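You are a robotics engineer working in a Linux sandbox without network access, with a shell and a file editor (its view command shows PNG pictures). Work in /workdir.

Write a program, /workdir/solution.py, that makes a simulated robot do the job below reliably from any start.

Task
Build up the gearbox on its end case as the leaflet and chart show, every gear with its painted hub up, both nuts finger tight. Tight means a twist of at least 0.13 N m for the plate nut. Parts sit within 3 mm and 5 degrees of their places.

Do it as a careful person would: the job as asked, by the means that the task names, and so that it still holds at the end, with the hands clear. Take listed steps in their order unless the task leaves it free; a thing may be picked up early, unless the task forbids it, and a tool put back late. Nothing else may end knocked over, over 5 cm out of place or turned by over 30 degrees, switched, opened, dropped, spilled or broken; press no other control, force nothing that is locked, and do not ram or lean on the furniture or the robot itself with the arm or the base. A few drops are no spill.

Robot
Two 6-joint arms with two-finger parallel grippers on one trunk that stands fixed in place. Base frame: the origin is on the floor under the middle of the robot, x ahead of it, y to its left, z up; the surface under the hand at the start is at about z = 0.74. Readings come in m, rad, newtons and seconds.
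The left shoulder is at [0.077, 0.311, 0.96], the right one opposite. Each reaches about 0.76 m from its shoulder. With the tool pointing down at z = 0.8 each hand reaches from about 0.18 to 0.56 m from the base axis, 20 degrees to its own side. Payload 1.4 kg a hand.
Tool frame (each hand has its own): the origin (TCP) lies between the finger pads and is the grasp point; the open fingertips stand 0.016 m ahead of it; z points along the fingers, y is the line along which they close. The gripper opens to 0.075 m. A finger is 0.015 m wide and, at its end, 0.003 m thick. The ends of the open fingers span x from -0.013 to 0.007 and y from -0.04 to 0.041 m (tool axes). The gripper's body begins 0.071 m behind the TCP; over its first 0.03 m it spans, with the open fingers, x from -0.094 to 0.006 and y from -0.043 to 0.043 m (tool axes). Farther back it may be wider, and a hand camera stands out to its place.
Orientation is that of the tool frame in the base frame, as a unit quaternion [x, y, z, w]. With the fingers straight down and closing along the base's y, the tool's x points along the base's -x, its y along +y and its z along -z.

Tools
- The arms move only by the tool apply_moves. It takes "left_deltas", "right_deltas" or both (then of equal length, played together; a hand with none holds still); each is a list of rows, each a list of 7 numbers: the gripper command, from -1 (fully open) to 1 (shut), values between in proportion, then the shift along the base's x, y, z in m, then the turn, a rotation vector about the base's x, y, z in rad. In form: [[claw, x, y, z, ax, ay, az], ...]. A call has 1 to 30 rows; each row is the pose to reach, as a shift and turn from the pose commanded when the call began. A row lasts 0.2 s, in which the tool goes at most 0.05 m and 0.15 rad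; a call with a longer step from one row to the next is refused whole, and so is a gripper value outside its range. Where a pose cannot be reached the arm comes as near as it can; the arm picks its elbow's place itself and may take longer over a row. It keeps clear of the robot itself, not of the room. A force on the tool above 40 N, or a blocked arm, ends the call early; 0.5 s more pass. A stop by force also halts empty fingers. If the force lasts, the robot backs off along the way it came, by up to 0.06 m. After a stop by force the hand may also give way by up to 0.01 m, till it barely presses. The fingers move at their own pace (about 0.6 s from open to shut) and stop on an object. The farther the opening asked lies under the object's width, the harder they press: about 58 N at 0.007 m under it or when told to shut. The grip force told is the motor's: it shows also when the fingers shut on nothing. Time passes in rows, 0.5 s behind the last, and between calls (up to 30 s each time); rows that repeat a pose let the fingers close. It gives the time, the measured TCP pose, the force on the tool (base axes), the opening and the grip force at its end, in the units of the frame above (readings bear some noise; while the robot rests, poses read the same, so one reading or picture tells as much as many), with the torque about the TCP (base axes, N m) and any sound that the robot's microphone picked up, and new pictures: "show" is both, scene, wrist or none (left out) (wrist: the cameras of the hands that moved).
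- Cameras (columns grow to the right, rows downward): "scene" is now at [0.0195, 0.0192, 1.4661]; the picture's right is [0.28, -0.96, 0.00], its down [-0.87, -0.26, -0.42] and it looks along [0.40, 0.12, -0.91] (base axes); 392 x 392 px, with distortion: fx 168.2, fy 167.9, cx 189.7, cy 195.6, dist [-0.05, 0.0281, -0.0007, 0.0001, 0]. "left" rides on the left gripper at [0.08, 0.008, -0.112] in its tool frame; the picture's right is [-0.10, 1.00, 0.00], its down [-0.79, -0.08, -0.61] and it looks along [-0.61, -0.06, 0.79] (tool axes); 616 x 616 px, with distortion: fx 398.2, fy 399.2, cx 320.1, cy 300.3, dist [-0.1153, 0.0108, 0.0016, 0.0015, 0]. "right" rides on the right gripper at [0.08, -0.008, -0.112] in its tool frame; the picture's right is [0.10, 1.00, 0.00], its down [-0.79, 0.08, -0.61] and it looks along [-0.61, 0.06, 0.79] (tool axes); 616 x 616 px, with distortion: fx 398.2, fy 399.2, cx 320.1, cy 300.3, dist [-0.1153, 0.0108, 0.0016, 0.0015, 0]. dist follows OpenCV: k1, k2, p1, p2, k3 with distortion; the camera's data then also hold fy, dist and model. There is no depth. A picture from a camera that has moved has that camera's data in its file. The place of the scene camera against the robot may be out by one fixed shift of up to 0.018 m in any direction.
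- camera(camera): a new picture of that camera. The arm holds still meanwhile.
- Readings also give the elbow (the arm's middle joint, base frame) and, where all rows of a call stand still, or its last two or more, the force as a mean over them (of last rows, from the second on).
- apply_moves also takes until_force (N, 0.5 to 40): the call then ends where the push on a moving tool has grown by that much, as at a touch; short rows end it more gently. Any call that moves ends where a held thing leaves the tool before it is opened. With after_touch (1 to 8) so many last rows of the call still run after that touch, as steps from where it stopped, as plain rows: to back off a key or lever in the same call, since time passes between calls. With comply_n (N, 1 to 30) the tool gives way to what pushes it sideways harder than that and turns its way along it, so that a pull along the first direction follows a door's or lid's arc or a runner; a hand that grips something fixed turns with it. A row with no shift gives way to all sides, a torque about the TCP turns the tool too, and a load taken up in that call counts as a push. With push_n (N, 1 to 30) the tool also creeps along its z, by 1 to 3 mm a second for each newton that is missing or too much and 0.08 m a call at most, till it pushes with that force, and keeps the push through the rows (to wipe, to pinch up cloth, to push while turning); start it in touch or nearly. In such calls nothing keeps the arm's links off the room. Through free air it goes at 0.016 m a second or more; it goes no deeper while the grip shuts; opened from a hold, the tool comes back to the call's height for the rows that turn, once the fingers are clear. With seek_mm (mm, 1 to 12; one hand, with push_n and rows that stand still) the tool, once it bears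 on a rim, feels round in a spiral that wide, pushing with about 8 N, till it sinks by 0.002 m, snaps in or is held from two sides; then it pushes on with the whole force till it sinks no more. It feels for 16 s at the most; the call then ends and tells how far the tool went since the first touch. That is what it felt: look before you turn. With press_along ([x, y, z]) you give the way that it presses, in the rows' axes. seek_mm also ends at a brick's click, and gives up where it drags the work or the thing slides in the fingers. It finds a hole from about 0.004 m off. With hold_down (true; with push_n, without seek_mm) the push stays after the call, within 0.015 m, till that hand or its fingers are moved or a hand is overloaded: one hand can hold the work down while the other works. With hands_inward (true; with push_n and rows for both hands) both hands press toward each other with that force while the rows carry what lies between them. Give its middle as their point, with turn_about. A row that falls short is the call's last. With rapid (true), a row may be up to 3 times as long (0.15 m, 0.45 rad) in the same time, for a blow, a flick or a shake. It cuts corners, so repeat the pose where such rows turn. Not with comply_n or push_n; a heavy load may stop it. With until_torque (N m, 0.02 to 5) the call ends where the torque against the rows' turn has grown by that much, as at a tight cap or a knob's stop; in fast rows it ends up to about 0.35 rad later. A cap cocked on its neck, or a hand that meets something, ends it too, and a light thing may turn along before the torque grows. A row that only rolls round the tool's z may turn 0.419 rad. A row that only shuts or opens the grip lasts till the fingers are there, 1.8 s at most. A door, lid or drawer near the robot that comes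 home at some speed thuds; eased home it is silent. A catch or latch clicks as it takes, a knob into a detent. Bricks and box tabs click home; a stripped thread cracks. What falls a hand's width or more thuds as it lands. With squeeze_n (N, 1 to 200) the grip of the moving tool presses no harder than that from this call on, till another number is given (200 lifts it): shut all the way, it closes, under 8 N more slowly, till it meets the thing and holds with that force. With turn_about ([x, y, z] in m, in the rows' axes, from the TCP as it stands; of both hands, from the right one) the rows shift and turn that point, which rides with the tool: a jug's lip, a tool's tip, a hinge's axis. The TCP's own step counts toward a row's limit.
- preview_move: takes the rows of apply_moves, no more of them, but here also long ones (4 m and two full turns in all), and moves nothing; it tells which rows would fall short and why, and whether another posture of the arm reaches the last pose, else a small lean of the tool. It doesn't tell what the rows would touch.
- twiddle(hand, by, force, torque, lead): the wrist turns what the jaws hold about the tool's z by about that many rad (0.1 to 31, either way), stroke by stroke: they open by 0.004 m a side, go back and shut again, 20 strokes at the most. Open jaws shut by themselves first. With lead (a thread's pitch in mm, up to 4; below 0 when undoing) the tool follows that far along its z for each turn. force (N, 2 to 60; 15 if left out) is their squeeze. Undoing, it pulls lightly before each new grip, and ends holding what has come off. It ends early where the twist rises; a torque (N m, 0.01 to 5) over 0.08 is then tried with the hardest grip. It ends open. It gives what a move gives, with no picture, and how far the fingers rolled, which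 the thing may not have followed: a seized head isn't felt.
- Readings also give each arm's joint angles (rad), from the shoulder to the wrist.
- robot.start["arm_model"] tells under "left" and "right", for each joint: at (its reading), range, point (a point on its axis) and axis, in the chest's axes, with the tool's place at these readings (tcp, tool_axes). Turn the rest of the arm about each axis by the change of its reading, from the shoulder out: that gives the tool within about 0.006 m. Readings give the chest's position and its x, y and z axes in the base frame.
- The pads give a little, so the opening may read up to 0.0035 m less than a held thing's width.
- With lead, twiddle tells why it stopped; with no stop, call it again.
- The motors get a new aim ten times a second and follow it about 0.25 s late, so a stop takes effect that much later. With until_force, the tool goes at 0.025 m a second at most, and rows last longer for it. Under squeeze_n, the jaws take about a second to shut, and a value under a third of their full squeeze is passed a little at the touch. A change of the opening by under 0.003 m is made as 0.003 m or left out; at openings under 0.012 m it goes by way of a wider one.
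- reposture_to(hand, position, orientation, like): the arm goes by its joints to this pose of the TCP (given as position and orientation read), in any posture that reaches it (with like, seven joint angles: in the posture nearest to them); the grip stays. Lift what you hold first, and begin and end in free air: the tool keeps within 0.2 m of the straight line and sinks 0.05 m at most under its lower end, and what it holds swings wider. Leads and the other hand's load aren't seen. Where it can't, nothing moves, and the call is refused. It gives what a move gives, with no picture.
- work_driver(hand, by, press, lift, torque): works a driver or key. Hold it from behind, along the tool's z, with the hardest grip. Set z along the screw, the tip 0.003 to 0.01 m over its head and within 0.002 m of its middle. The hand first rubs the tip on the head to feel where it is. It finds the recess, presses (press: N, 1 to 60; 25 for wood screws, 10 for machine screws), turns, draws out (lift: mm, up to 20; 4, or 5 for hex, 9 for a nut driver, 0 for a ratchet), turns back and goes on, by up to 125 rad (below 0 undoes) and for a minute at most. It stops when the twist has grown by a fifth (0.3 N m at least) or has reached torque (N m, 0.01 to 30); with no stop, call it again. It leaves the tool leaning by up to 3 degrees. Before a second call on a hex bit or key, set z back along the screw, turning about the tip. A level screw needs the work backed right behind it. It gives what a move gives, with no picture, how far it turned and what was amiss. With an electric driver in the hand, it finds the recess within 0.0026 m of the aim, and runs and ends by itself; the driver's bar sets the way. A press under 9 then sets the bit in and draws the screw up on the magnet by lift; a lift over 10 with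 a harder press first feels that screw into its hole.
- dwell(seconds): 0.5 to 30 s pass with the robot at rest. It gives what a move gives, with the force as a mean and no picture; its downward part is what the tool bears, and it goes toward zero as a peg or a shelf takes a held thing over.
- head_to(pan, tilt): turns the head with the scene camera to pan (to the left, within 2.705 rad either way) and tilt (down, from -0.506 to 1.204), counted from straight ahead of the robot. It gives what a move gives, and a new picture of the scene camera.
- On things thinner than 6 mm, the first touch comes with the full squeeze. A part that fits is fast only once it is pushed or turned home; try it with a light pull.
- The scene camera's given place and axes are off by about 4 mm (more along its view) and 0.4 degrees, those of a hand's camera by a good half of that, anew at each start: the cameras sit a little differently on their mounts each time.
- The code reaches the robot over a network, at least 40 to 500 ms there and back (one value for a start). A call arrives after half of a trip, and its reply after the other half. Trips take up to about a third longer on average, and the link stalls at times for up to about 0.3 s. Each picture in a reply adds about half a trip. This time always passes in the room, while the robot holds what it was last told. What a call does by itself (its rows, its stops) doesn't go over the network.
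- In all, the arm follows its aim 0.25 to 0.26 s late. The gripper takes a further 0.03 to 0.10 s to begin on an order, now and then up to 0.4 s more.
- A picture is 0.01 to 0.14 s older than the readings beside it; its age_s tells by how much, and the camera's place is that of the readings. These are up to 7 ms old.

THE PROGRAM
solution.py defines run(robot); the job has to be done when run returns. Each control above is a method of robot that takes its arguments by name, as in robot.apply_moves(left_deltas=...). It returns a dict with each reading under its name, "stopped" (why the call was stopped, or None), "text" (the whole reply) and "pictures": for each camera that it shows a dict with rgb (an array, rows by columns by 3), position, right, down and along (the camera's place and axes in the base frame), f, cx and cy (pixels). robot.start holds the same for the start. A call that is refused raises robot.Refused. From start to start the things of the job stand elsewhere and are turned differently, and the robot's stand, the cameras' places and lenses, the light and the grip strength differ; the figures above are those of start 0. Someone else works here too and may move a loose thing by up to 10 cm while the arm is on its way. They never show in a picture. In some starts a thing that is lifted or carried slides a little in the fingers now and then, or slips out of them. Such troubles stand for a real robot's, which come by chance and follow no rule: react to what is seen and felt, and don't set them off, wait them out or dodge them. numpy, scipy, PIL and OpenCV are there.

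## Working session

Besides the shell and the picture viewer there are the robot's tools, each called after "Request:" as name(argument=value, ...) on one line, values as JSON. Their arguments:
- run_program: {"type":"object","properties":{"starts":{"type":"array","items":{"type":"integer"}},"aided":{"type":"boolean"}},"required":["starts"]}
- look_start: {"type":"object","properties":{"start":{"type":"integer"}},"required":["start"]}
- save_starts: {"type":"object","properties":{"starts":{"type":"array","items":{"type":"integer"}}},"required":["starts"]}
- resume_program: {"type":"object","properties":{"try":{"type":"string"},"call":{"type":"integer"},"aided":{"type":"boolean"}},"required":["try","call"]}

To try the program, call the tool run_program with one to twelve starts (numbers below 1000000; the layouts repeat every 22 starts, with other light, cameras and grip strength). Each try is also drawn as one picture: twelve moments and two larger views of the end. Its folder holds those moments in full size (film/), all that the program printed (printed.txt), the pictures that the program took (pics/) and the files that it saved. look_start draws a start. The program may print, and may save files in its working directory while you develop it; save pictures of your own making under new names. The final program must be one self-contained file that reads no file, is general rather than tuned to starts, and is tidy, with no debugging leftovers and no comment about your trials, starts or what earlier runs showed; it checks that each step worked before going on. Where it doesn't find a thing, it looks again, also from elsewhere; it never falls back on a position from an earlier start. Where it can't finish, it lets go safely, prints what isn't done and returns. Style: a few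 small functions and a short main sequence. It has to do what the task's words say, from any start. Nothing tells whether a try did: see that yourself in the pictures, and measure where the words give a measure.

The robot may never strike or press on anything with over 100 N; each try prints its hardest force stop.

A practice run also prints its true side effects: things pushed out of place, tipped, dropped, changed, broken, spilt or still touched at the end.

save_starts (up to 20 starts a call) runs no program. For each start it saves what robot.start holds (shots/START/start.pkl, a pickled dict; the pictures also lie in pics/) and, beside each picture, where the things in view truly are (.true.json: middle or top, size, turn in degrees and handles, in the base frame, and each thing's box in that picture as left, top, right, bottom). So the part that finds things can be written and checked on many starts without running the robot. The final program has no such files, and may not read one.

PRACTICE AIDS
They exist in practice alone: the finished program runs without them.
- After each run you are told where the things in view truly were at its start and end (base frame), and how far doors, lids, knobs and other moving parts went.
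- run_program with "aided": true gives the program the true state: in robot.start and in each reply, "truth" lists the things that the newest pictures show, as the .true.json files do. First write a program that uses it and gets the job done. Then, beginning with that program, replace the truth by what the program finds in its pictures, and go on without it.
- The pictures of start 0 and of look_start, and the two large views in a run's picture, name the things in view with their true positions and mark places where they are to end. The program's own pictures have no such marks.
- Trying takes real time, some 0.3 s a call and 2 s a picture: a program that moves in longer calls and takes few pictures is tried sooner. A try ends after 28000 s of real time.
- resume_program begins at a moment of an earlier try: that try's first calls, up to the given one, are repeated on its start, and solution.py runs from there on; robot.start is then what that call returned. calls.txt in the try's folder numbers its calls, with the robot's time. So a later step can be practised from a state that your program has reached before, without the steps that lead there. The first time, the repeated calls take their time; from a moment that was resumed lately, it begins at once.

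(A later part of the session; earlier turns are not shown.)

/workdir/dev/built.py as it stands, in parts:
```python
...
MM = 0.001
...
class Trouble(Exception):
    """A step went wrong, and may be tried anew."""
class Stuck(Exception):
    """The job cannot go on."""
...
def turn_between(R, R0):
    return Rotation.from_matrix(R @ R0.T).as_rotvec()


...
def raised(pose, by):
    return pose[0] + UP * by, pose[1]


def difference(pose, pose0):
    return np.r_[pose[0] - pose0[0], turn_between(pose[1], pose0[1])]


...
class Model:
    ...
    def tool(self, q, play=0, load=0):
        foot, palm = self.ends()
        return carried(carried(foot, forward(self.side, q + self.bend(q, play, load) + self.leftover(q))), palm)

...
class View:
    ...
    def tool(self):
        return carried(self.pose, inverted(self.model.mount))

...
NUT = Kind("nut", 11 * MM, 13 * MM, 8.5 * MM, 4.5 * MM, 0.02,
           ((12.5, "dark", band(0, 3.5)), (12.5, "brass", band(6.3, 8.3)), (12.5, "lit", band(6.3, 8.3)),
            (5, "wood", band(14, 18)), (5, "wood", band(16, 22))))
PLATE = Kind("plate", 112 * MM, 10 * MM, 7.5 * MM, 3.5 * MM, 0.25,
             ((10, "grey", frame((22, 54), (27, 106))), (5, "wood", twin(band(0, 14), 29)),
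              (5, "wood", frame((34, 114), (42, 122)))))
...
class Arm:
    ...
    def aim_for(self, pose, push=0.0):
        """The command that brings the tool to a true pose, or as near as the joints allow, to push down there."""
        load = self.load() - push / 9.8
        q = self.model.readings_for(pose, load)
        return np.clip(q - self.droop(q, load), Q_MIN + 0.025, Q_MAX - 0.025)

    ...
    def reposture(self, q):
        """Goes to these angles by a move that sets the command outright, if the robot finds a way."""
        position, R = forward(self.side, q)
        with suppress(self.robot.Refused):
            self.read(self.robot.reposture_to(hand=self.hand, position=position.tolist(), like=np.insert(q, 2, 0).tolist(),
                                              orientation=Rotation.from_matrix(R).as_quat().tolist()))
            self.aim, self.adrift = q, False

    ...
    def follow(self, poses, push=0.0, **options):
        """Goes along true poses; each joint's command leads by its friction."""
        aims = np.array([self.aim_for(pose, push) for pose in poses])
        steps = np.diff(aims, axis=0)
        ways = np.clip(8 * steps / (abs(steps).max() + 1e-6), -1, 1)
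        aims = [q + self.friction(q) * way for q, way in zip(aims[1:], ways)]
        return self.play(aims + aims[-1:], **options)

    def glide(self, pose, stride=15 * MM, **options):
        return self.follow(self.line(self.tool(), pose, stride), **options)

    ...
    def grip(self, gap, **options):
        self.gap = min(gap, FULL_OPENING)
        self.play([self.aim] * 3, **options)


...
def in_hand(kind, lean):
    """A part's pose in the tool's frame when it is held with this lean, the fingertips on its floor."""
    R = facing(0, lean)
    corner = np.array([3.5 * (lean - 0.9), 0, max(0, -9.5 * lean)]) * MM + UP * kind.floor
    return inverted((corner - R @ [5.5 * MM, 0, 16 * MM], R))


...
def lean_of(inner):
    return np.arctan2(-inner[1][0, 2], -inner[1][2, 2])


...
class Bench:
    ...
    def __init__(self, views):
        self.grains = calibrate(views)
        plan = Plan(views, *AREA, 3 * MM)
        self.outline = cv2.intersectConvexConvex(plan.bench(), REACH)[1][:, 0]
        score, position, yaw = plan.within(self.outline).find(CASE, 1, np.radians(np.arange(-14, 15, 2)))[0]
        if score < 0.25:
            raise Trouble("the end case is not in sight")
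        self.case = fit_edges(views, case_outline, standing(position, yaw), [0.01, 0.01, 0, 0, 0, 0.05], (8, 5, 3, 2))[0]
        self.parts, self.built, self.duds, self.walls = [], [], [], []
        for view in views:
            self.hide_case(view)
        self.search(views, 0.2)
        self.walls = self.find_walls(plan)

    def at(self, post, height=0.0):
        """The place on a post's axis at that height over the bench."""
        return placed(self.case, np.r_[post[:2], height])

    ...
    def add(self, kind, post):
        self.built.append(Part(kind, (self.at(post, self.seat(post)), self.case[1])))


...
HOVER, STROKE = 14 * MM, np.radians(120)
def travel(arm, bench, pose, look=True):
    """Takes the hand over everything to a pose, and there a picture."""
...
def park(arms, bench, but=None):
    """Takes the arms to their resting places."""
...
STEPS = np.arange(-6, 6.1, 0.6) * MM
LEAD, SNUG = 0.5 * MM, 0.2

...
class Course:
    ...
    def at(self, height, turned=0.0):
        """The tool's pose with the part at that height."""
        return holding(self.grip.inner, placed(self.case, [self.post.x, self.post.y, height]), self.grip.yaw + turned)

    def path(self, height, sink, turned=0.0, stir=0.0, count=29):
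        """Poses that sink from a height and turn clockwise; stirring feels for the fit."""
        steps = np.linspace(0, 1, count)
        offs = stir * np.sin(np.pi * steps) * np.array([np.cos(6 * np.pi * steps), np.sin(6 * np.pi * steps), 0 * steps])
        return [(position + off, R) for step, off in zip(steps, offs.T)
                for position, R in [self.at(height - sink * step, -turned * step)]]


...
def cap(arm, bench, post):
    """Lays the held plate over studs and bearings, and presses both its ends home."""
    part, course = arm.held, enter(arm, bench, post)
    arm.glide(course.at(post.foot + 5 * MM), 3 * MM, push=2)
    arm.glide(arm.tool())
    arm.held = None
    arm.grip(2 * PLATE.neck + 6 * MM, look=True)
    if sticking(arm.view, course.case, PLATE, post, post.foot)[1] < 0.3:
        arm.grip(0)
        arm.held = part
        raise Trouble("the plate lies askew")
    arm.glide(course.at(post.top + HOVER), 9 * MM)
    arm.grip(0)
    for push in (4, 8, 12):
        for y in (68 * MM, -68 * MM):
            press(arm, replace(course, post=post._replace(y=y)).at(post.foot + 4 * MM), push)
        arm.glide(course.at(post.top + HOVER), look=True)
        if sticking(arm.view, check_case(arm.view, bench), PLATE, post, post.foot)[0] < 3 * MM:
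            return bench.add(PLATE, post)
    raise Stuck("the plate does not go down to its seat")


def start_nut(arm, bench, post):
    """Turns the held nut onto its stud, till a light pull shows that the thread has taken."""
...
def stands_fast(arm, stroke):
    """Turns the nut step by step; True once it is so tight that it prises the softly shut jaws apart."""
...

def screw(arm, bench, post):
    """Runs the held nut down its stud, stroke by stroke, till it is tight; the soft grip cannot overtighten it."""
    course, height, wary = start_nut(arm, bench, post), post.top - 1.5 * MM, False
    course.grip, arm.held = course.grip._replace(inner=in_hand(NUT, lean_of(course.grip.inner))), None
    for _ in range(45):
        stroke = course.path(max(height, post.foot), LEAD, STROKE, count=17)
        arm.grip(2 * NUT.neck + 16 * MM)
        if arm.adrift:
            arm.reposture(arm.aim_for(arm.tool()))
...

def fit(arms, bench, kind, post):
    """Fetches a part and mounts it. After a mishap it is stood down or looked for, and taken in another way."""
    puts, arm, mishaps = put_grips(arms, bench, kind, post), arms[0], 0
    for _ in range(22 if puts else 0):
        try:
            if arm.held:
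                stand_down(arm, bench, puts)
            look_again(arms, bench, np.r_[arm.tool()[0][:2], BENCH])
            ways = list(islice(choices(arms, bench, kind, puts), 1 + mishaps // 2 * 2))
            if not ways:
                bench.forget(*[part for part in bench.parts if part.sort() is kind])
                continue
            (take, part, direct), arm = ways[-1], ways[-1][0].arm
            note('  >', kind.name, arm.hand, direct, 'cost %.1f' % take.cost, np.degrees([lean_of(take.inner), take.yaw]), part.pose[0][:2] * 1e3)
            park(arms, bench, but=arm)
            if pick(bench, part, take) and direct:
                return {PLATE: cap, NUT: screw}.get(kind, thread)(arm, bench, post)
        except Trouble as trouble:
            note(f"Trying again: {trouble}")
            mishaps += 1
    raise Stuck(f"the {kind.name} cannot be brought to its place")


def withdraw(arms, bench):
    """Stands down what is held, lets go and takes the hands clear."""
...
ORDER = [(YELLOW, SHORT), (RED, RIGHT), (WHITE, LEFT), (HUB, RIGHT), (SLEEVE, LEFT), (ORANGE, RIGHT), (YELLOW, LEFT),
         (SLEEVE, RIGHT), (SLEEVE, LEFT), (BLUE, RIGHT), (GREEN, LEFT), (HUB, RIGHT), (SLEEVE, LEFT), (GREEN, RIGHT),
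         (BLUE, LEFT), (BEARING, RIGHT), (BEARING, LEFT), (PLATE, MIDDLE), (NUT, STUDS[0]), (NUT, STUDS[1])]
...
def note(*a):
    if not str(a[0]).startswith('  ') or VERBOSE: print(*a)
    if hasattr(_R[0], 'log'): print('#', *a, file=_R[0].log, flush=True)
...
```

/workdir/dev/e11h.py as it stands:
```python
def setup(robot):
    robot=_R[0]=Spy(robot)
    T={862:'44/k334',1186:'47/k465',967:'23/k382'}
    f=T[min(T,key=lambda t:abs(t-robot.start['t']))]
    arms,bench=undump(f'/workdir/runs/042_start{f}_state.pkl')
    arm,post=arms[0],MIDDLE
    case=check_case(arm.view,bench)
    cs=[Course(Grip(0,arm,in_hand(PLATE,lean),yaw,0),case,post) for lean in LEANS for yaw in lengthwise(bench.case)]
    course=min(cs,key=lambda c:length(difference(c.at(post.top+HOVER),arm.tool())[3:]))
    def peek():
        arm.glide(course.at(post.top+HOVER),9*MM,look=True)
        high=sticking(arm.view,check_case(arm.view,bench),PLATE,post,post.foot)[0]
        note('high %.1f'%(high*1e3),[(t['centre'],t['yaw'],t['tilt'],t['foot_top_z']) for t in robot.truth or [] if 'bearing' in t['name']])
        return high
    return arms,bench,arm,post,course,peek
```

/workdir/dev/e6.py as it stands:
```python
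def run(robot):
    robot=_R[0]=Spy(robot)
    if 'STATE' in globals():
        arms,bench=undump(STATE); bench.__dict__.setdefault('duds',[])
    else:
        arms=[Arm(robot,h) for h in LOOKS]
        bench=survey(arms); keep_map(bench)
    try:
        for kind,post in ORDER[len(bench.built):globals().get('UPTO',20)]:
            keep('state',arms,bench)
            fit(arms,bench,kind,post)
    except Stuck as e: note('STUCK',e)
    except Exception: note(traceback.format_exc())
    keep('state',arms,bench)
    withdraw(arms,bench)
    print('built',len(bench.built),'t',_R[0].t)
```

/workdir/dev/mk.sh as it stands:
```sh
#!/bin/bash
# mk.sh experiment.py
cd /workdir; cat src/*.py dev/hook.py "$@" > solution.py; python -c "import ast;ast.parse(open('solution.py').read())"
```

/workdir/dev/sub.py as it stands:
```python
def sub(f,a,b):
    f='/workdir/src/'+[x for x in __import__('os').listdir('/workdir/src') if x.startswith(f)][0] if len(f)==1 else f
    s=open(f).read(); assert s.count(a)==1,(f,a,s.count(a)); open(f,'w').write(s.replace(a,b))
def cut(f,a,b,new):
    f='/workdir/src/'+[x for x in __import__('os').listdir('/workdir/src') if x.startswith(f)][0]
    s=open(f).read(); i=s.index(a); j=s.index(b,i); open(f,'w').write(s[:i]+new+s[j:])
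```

View /workdir/pics/m.png

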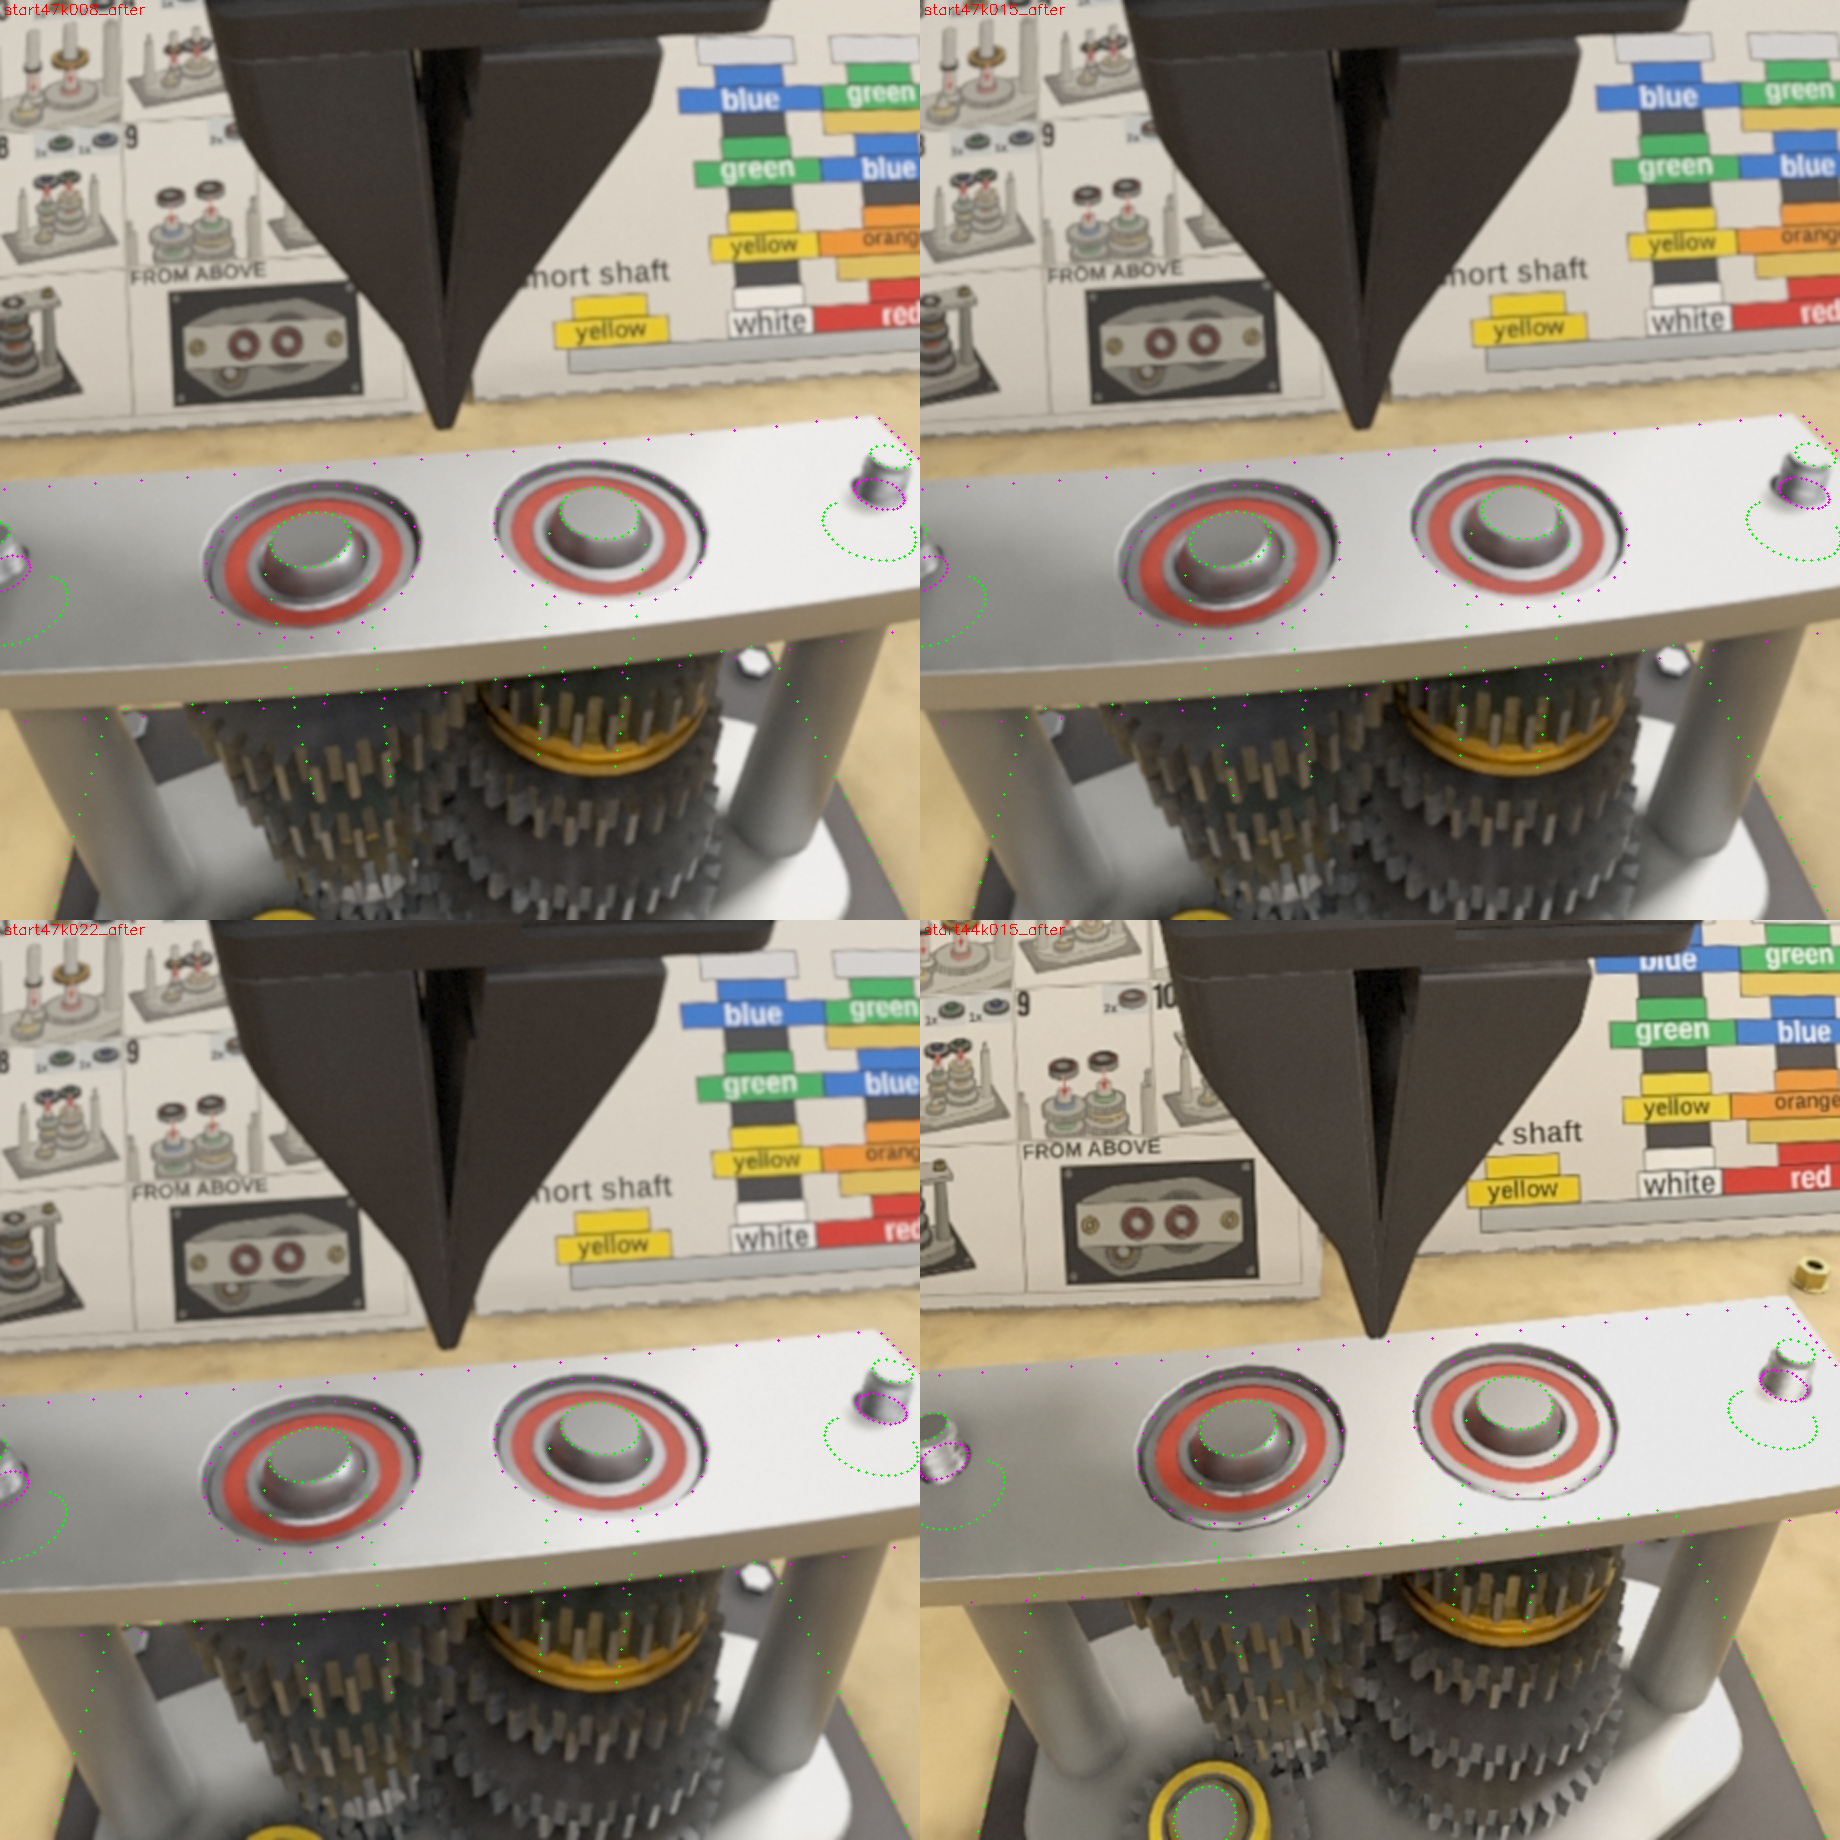

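```bash
cd /workdir && sed -n 75,164p src/g_bench.py; for d in runs/042_start* runs/036_start*; do grep 'stroke\|tight' $d/log.txt | grep -B1 tight | grep stroke | awk '{printf "%s ", $3}'; done
```

```text
    def at(self, post, height=0.0):
        """The place on a post's axis at that height over the bench."""
        return placed(self.case, np.r_[post[:2], height])

    def hide_case(self, view):
        for post in (LEFT, RIGHT, *PILLARS, *STUDS):
            view.hide(placed(self.case, np.vstack([arc(*post[:2], z, post[2] + 2 * MM)[:, :3] for z in post[3:]])))
        for part in self.built:
            view.hide(placed(part.pose, np.vstack([part.hull() + off for off in spread(*[(-3 * MM, 3 * MM)] * 3)])))

    def taken(self):
        """Discs over the loose parts, the case and what lies behind the walls."""
        behind = [(x + back, y, radius) for x, y, radius, _ in self.walls for back in (-0.01, 0.03, 0.07, 0.11)]
        return [c[:3] for c in [c for part in self.parts for c in part.cylinders()] + self.case_cylinders()] + behind

    def missing(self):
        """How many parts of each kind are unaccounted for."""
        return Counter(STOCK) - Counter(part.sort() for part in self.parts + self.built)

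    def forget(self, *parts):
        """Gives up parts that are not where they seemed to be."""
        self.parts = [part for part in self.parts if part not in parts]
        self.duds += parts

    def search(self, views, least, fallen=False):
        """Adds the missing parts that these views show."""
        coarse, fine = Plan(views, *AREA, 3 * MM), Plan(views, *AREA, 1.25 * MM)
        for kind, count in self.missing().items():
            plan, yaws = (coarse, np.radians(np.arange(-90, 90, 3))) if kind is PLATE else (fine, (0.0,))
            plan.within(self.outline, self.taken(), [part.pose[0] for part in self.duds if part.sort() is kind])
            lies = [(kind, 1)] + ([(FALLEN[kind], 0.7)] if fallen and kind in FALLEN else [])
            finds = [(score * trust, Part(lie, standing(*place))) for lie, trust in lies for score, *place in plan.find(lie, count, yaws)]
            for score, part in sorted(finds, key=lambda find: -find[0]):
                note('   found', part.kind.name, '%.2f' % score, part.pose[0] * 1e3)
                if score > least and self.missing()[kind] and all(length(p.pose[0] - part.pose[0]) > 18 * MM for p in self.parts):
                    self.parts.append(Part(NUT, part.pose) if kind is NUT else part)

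    def find_walls(self, plan):
        """Whatever stands at the back of the bench, as a row of cylinders on the first cells that hide its top."""
        wood, seen = plan.layer(5, "wood")
        hidden = ((wood < 0.3) & (seen > 0.5)).astype(np.uint8)
        for x, y, radius in self.taken():
            cv2.circle(hidden, plan.cells((x, y)).tolist(), int((radius + 15 * MM) / plan.cell), 0, -1)
        hidden = cv2.morphologyEx(hidden, cv2.MORPH_OPEN, disc(4))
        hidden[:plan.cells(self.case[0])[1] + 30] = 0
        feet = [plan.low + plan.cell * np.array([hidden[:, k].argmax(), k]) for k in range(0, plan.shape[1], 5) if hidden[:, k].any()]
        return [(x + 0.02 + back, y, 0.02, top) for x, y in feet for back, top in ((0, 0.05), (0.008, 0.12), (0.02, 0.27))]

    def case_cylinders(self):
        rim = [(x, y, 9 * MM, 13 * MM) for x, y in rectangle(70 * MM, 120 * MM, 0, 16)[:, :2]]
        body = [(x, y, 40 * MM, 21 * MM) for x, y in spread([-0.02, 0.02], np.linspace(-0.075, 0.075, 5))]
        posts = [(x, y, radius, top) for x, y, radius, _, top in (SHORT, LEFT, RIGHT, *PILLARS, *STUDS)]
        return [(*self.at(np.array(c))[:2], *c[2:]) for c in rim + body + posts]

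    def obstacles(self, but=None):
        parts = [c for part in self.parts + self.built if part is not but for c in part.cylinders()]
        return np.array(TRUNK + self.walls + self.case_cylinders() + parts)

    def free_places(self, kind):
        """Poses on the bench that leave room round such a part."""
        obstacles, spots = self.obstacles(), spread(np.arange(0.2, 0.6, 0.025), np.arange(-0.4, 0.6, 0.025))
        for spot, yaw in product(spots, np.radians(np.arange(0, 180, 22.5)) if kind is PLATE else [0.0]):
            own = np.array(Part(kind, standing(spot, yaw)).cylinders())
            room = cdist(own[:, :2], obstacles[:, :2]) - obstacles[:, 2] - own[:, 2:3]
            if room.min() > 20 * MM and all(cv2.pointPolygonTest(self.outline, c[:2], True) > c[2] + 0.03 for c in own):
                yield standing(spot, yaw)

    def seat(self, post):
        """The height at which the next part on a post comes to rest."""
        below = [part for part in self.built if length((part.pose[0] - self.at(post))[:2]) < 5 * MM]
        return post.foot + sum(part.kind.height for part in below)

    def add(self, kind, post):
        self.built.append(Part(kind, (self.at(post, self.seat(post)), self.case[1])))


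def survey(arms):
    """Each hand looks over its side of the bench and comes to rest; if the case does not show, again from elsewhere."""
    for arm in arms:
        arm.reposture(arm.aim_for(look_pose(*LOOKS[arm.hand][-1])))
    for higher in (0, 0.03, -0.02):
        with suppress(Trouble):
            views = []
            for arm in arms:
                for look in LOOKS[arm.hand]:
                    aims = arm.between(arm.aim, arm.aim_for(raised(look_pose(*look), higher)))
                    arm.play(aims + aims[-1:] * 2, look=True)
                    views.append(arm.view)
            return Bench(views)
    raise Stuck("the end case was not found")
153.0 152.5 153.0 153.0 153.0 153.0 153.0 153.0 153.0 153.0 153.0 153.0 153.0 153.0 153.0 153.0 153.0 153.0 153.0 153.0 153.0 153.0 153.0 153.0 153.0 153.0 153.0 153.0 153.0 153.0 153.0 153.0 153.0 153.0 
```

```bash
cd /workdir/dev && python - <<'E'
from sub import *
sub('i','''"""Lays the held plate over studs and bearings, and presses both its ends home."""''','''"""Lays the held plate over studs and bearings and presses it down; if it binds, the nuts draw it the last bit."""''')
sub('i','''    for push in (4, 8, 12):
        for y in (68 * MM, -68 * MM):
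''','''    for push, allowed in ((4, 3 * MM), (8, 3 * MM), (12, 5 * MM), (15, 6 * MM), (15, 7.5 * MM)):
        for y in (68 * MM, -68 * MM, 0):
''')
sub('i','PLATE, post, post.foot)[0] < 3 * MM:','PLATE, post, post.foot)[0] < allowed:')
cut('i','def screw','def fit','''def run_down(course, height):
    """Turns a nut down from a height, stroke by stroke, and gives the height at which it is tight.
    The soft grip cannot overtighten it."""
    arm, foot = course.grip.arm, course.post.foot
    for _ in range(45):
        wary = height < foot + 3 * LEAD or "torque" in (arm.reply["stopped"] or "")
        stroke = course.path(max(height, foot), LEAD, STROKE, count=17)
        arm.grip(NUT_GAP)
        if arm.adrift:
            arm.reposture(arm.aim_for(arm.tool()))
        arm.follow(stroke[::-1])
        arm.grip(0, squeeze_n=30)
        note('   stroke %.1f' % (height * 1e3), 'width %.1f' % (arm.opening * 1e3), difference(arm.tool(), stroke[0]) * 1e3)
        if arm.opening < 2 * NUT.neck - 4 * MM:
            arm.grip(NUT_GAP)
            raise Trouble("the nut came off its stud")
        if arm.opening > 2 * NUT.neck + 3 * MM:
            height = max(height, foot) + 3 * LEAD
        elif not wary:
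            arm.follow(stroke, until_torque=SNUG)
        elif stands_fast(arm, stroke):
            note('   tight', 'width %.1f' % (arm.opening * 1e3), arm.reply[arm.hand + '_ft_torque'], np.degrees(turn_between(arm.tool()[1], stroke[0][1])))
            arm.grip(NUT_GAP)
            arm.glide(raised(arm.tool(), 30 * MM), 8 * MM)
            return height
        height -= LEAD
    raise Stuck("a nut does not come tight")


def screw(arm, bench, post):
    """Screws the held nut on its stud."""
    course = start_nut(arm, bench, post)
    course.grip, arm.held = course.grip._replace(inner=in_hand(NUT, lean_of(course.grip.inner))), None
    bench.nuts.append((course, run_down(course, post.top - 1.5 * MM)))
    bench.add(NUT, post)


def retighten(arms, bench, course, height):
    """Tries a nut again, since the other may have drawn the plate down under it."""
    arm = course.grip.arm
    for _ in range(3):
        with suppress(Trouble):
            park(arms, bench, but=arm)
            arm.gap = NUT_GAP
            travel(arm, bench, course.at(course.post.top + HOVER, -STROKE), look=False)
            arm.glide(course.at(height + 1 * MM, -STROKE), 6 * MM)
            height = run_down(course, height)
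            if height < course.post.foot + 2.5 * MM:
                return
    raise Stuck("a nut could not be confirmed tight with the plate on its seat")


''')
sub('i','LEAD, SNUG = 0.5 * MM, 0.2','LEAD, SNUG, NUT_GAP = 0.5 * MM, 0.2, 2 * NUT.neck + 16 * MM')
sub('i','''            fit(arms, bench, kind, post)
        print("The''','''            fit(arms, bench, kind, post)
        for nut in bench.nuts:
            retighten(arms, bench, *nut)
        print("The''')
sub('g','self.parts, self.built, self.duds, self.walls = [], [], [], []','self.parts, self.built, self.nuts, self.duds, self.walls = [], [], [], [], []')
sub('/workdir/dev/e6.py','''            fit(arms,bench,kind,post)
''','''            fit(arms,bench,kind,post)
        for nut in bench.nuts: retighten(arms,bench,*nut)
''')
sub('/workdir/dev/e6.py',"setdefault('duds',[])","setdefault('nuts',[])")
E
cd .. && cat > dev/e11.py <<'E'
def run(robot):
    try:
        arms,bench,arm,post,course,peek=setup(robot)
        bench.nuts=[]
        bench.add(PLATE,post)
        for kind,p in ORDER[18:]:
            fit(arms,bench,kind,p)
        for nut in bench.nuts: retighten(arms,bench,*nut)
        withdraw(arms,bench)
    except Exception: note(traceback.format_exc())
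E
dev/mk.sh dev/e11h.py dev/e11.py
```

```text
(no output)
```

Request:
resume_program(try="042_start47", call=465)

```text
start 47: the program ran to its end; ended at 1860 s after 285 calls; force stops 0; side effects: none; picture: runs/048_start47/film.png
truly, at the start (base frame, m): eighteen tooth gear middle [0.677, 0.279, 0.75], turned -100.0 degrees; forty tooth gear middle [0.609, 0.517, 0.75], turned 58.0 degrees; twenty-three tooth gear middle [0.499, 0.561, 0.75], turned -61.0 degrees; spacer sleeve middle [0.496, -0.074, 0.745], turned 110.0 degrees; synchro hub middle [0.531, -0.258, 0.745], turned -105.0 degrees; twenty-three tooth gear middle [0.434, 0.281, 0.75], turned -118.0 degrees; thirty-five tooth gear middle [0.401, 0.377, 0.75], turned 33.0 degrees; spacer sleeve middle [0.356, -0.102, 0.745], turned 82.0 degrees; spacer sleeve middle [0.358, 0.043, 0.745], turned 150.0 degrees; twenty-seven tooth gear middle [0.384, 0.479, 0.75], turned 57.0 degrees; thirty-one tooth gear middle [0.558, 0.402, 0.75], turned 116.0 degrees; spacer sleeve middle [0.355, -0.383, 0.745], turned 8.0 degrees; synchro hub middle [0.529, -0.37, 0.745], turned -134.0 degrees; thirty-one tooth gear middle [0.692, 0.157, 0.75], turned -165.0 degrees; twenty-seven tooth gear middle [0.569, 0.303, 0.75], turned 174.0 degrees; sealed bearing middle [0.381, -0.226, 0.746], turned -178.0 degrees
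truly, at the end (base frame, m): eighteen tooth gear middle [0.5, 0.139, 0.78], turned -117.0 degrees; forty tooth gear middle [0.5, 0.081, 0.78], turned 38.0 degrees; twenty-three tooth gear middle [0.5, 0.138, 0.81], turned -101.0 degrees; synchro hub middle [0.5, 0.081, 0.795], turned -87.0 degrees; twenty-three tooth gear middle [0.465, 0.159, 0.78], turned -127.0 degrees; thirty-five tooth gear middle [0.5, 0.081, 0.81], turned 23.0 degrees; spacer sleeve middle [0.5, 0.139, 0.795], turned 123.0 degrees; twenty-seven tooth gear middle [0.5, 0.081, 0.87], turned 1.0 degrees; thirty-one tooth gear middle [0.5, 0.081, 0.84], turned 92.0 degrees; synchro hub middle [0.5, 0.081, 0.855], turned -90.0 degrees; thirty-one tooth gear middle [0.5, 0.139, 0.87], turned -171.0 degrees; twenty-seven tooth gear middle [0.5, 0.138, 0.84], turned 147.0 degrees; sealed bearing middle [0.5, 0.081, 0.886], turned -148.0 degrees; sealed bearing middle [0.5, 0.139, 0.886], turned 136.0 degrees; bearing plate middle [0.499, 0.11, 0.888], turned 90.0 degrees; plate nut middle [0.5, 0.018, 0.899], turned 166.0 degrees
```

```bash
cd /workdir; grep '^#' runs/048_start47/log.txt | grep -v 'stroke 1[56][0-9]\.[05] width 16.0' | cut -c1-90 | awk '/step/{printf "%s/%s ", $3,$4; next}{print}'
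```

```text
#    case 0.33 [-0.2  0.9  0.7 -0.8 -0.5 -0.2]
#   > nut left True cost 1.3 [ 30.  -48.2] [ 440.2 -125.4]
#    loc 121 [ 0.4 -0.3  0.6 -1.7 -1.5  0.4]
#    see 0.75 nut [   1.    -1.    -1.2   -0.    -0.  -422.8]
#    poise [-1.9 -1.1 11.3] [ 1.9  4.  -0.6  2.4 -0.1  0.5]
#    poise [ 0.2 -0.6 11.4] [ 1.7  3.6 -0.1  2.3 -0.5  0.9]
#    landed [-1.2 -1.7  0.4 -2.2  0.4  2.6]
#    down [-1.7 -1.7  0.1 -0.6  4.  -0.7] width 15.9 [-3.4, 4.6, 0.7]
#    held 0.62 [  0.1   0.2   0.7  -0.5   2.1 -12.1]
#    case 0.35 [-0.4  0.2 -0.4 -0.5  0.2 -0.1]
#    poise [-0.9 -0.   8.2] [ 1.2  3.6  0.7 -0.6 -0.3 -0.6]
#    pull 1.4
#    stroke 161.5 width 16.1 [ 0.1 -0.7  2.1 -6.3 -4.9  5.3]
#    stroke 161.0 width 16.1 [ 0.7  0.1  1.4 -7.6 -2.5  7.7]
#    stroke 160.5 width 16.1 [ 0.9  0.4  1.  -6.  -4.   8.2]
#    stroke 160.0 width 16.1 [ 1.5  1.2  0.5 -5.9  0.2  6.6]
#    stroke 159.5 width 16.1 [ 1.1  0.3  2.6 -5.6 -4.1  6.2]
#    stroke 159.0 width 16.1 [ 0.3 -0.4  1.3 -3.8 -3.6  5.8]
#    stroke 158.5 width 16.1 [ 1.4  0.6  1.2 -3.4 -3.7  6.7]
#    stroke 158.0 width 16.1 [ 1.   1.3  1.8 -8.1 -5.4  8.6]
#    stroke 157.5 width 16.1 [ 0.4  0.   1.7 -7.8 -1.4  5.5]
#    stroke 157.0 width 16.1 [ 0.8  0.4  2.2 -4.8  0.2  8.2]
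#    stroke 156.5 width 16.1 [ 0.5 -0.4  0.9 -3.6 -2.6  5.8]
#    stroke 156.0 width 16.1 [ 0.9  0.4  1.4 -5.8 -3.   8.2]
#    stroke 155.5 width 16.1 [ 0.9  0.1  1.5 -6.6 -0.7  5.8]
#    stroke 155.0 width 16.1 [ 0.4 -0.4  1.  -3.7 -4.7  3.9]
#    stroke 154.5 width 16.1 [ 0.4 -0.7  1.4 -6.3 -4.9  5.4]
#    stroke 154.0 width 16.1 [ 0.7  0.1  1.2 -6.6 -0.7  5.8]
16.1/0.09 16.1/0.06 16.1/0.04 16.1/0.05 16.1/0.09 16.1/0.08 16.1/0.07 16.1/0.08 16.1/0.04 16.1/0.08 16.1/0.1 16.1/0.08 16.1/0.12 16.1/0.15 16.1/0.13 16.1/0.16 #    stroke 153.5 width 16.1 [ 0.4  0.6  0.8 -4.5 -0.3  6.3]
16.1/0.17 16.1/0.2 16.1/0.23 16.3/0.19 16.3/0.19 16.3/0.22 16.3/0.2 16.3/0.21 16.3/0.22 16.3/0.23 16.3/0.26 16.3/0.2 16.3/0.22 16.3/0.26 16.3/0.21 16.3/0.24 #    stroke 153.0 width 16.3 [ 0.9  0.8  1.1 -2.6 -0.8  6.7]
16.3/0.22 16.3/0.21 16.3/0.21 16.3/0.19 16.3/0.22 16.3/0.23 16.3/0.22 16.3/0.21 16.3/0.23 16.3/0.24 17.0/0.4 #    tight width 17.0 [0.02, -0.07, 0.4] [ -0.5  -0.3 -80.2]
#   > nut right False cost 0.1 [30.   7.4] [ 613.7 -228. ]
#    loc 152 [ 0.2 -0.8  0.  -0.7 -0.2 -2. ]
#    see 0.88 nut [ -0.4  -0.1   1.2  -0.   -0.  449.5]
#    poise [-0.6 -0.1 11.5] [ 4.2 -1.4  1.6 -6.3 -3.3  2. ]
#    landed [-0.2  2.2  2.3  6.2 -1.   5.1]
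#    down [-0.2  2.2  2.3  7.2 -0.5  3.3] width 15.9 [-4.5, -1.2, 1.0]
#    stand nut [372.8  96.9 763.4] [30.2 51.8]
#   > nut left True cost 1.8 [ 35. -32.] [373.7 104.1]
#    loc 78 [-0.3 -0.8  0.  -1.5  0.7 -1.4]
#    see 0.73 nut [ 2.3  0.3 -0.1  0.  -0.   6.7]
#    poise [ 1.2 -0.5 10.7] [ 0.9  2.4  0.6  0.9 -1.5 -0.3]
#    landed [-0.  -2.2  0.4 -5.8 -1.5 -0.1]
#    down [-0.8 -2.2  0.1 -5.1  3.  -1.3] width 15.9 [-2.0, 1.5, 0.7]
#    held 0.85 [ 0.9  0.1  0.8 -2.3 -7.4  7.7]
#    case 0.52 [-0.8 -0.2  0.2  1.5  0.8 -0.4]
#    poise [0.9 0.5 9.3] [ 0.1  2.8  1.1  0.6 -2.5 -1.5]
#    poise [0.2 1.2 7.5] [ 0.9  3.2  0.1  0.6 -2.4 -1.9]
#    poise [-0.2 -1.   9.7] [-0.   3.6  1.2 -0.3 -3.8 -3.8]
#    poise [ 0.2 -0.2  7.4] [-0.2  2.5  2.7 -1.2 -4.4 -3.7]
#    pull 1.9
#    stroke 161.5 width 16.1 [ 0.6 -0.1  0.9 -8.5 -1.2  1.5]
#    stroke 161.0 width 16.1 [ 0.7  0.1  2.2 -9.2 -3.1  6.6]
#    stroke 160.5 width 16.1 [ 1.8  0.8  1.  -9.7 -1.8  6.1]
#    stroke 160.0 width 16.1 [ 1.1  0.1  1.1 -7.3 -3.1  5.1]
#    stroke 159.5 width 16.1 [ 1.8  1.2  1.1 -8.1 -2.5  7.6]
#    stroke 159.0 width 16.1 [ 0.6 -0.1  1.4 -7.7  1.   4.3]
#    stroke 158.5 width 16.1 [ 1.2 -0.5  1.6 -9.  -1.   3.4]
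#    stroke 158.0 width 16.1 [ 0.5 -0.   1.8 -9.5 -1.3  4.3]
#    stroke 157.5 width 16.1 [ 1.1 -0.   1.5 -8.6 -3.3  4.8]
#    stroke 157.0 width 16.1 [ 0.2 -0.9  2.1 -4.1  0.5  1.4]
#    stroke 156.5 width 16.1 [ 0.9  0.3  1.7 -7.3 -3.1  5.1]
#    stroke 156.0 width 16.1 [ 1.1  0.2  2.  -8.4 -3.7  6.9]
#    stroke 155.5 width 16.1 [ 1.   0.1  2.  -6.8 -1.4  3.9]
#    stroke 155.0 width 16.1 [ 2.1  1.2  2.7 -6.1 -2.   7. ]
#    stroke 154.5 width 16.1 [ 2.2  1.   2.3 -8.1 -3.   6.7]
#    stroke 154.0 width 16.1 [ 1.9  1.2  1.6 -3.6  3.3  7.7]
16.1/0.02 16.1/0.01 16.1/0.04 16.1/0.07 16.1/0.07 16.1/0.05 16.1/0.07 16.1/0.03 16.1/0.08 16.1/0.03 16.1/0.09 16.1/0.04 16.1/0.08 16.1/0.05 16.1/0.08 16.1/0.06 #    stroke 153.5 width 16.1 [-0.6 -0.9  1.2 -9.4 -1.3  1.5]
16.1/0.1 16.1/0.08 16.1/0.07 16.1/0.08 16.1/0.06 16.1/0.04 16.1/0.05 16.1/0.02 16.1/0.04 16.1/0.08 16.1/0.06 16.1/0.06 16.1/0.05 16.1/0.03 16.1/0.06 16.1/0.12 #    stroke 153.0 width 16.1 [ 1.2  0.5  2.  -6.2 -4.1  7.5]
16.1/0.27 16.3/0.38 17.0/0.41 #    tight width 17.0 [0.09, 0.06, 0.41] [ -0.1  -1.3 -20. ]
#    stroke 153.0 width 17.7 [ 1.7  1.6  1.5 -4.5 -3.4  5.3]
16.1/0.1 16.1/0.19 16.8/0.37 #    tight width 16.8 [0.09, 0.1, 0.37] [  0.4  -0.8 -20.2]
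#    stroke 153.0 width 17.5 [ 0.7  0.   1.4 -8.1 -1.4 -0.1]
16.3/-0.13 16.3/0.35 17.3/0.42 #    tight width 17.3 [0.06, 0.06, 0.42] [ -0.2  -1.3 -20.3]
```

```bash
cd /workdir/dev && python - <<'E'
from sub import *
cut('i','def retighten','def fit','''def retighten(arms, bench, course, height):
    """Tries a nut again till it turns no farther, since the plate may have settled under it."""
    arm = course.grip.arm
    for _ in range(5):
        with suppress(Trouble):
            park(arms, bench, but=arm)
            arm.gap = NUT_GAP
            travel(arm, bench, course.at(course.post.top + HOVER, -STROKE), look=False)
            arm.glide(course.at(height + 1 * MM, -STROKE), 6 * MM)
            before, height = height, run_down(course, height)
            if before <= height < course.post.foot + 2.7 * MM:
                return
    raise Stuck("a nut is not known to be tight with the plate on its seat")


''')
E
cd .. && dev/mk.sh dev/e6.py && cp -r src src_049
```

```text
(no output)
```

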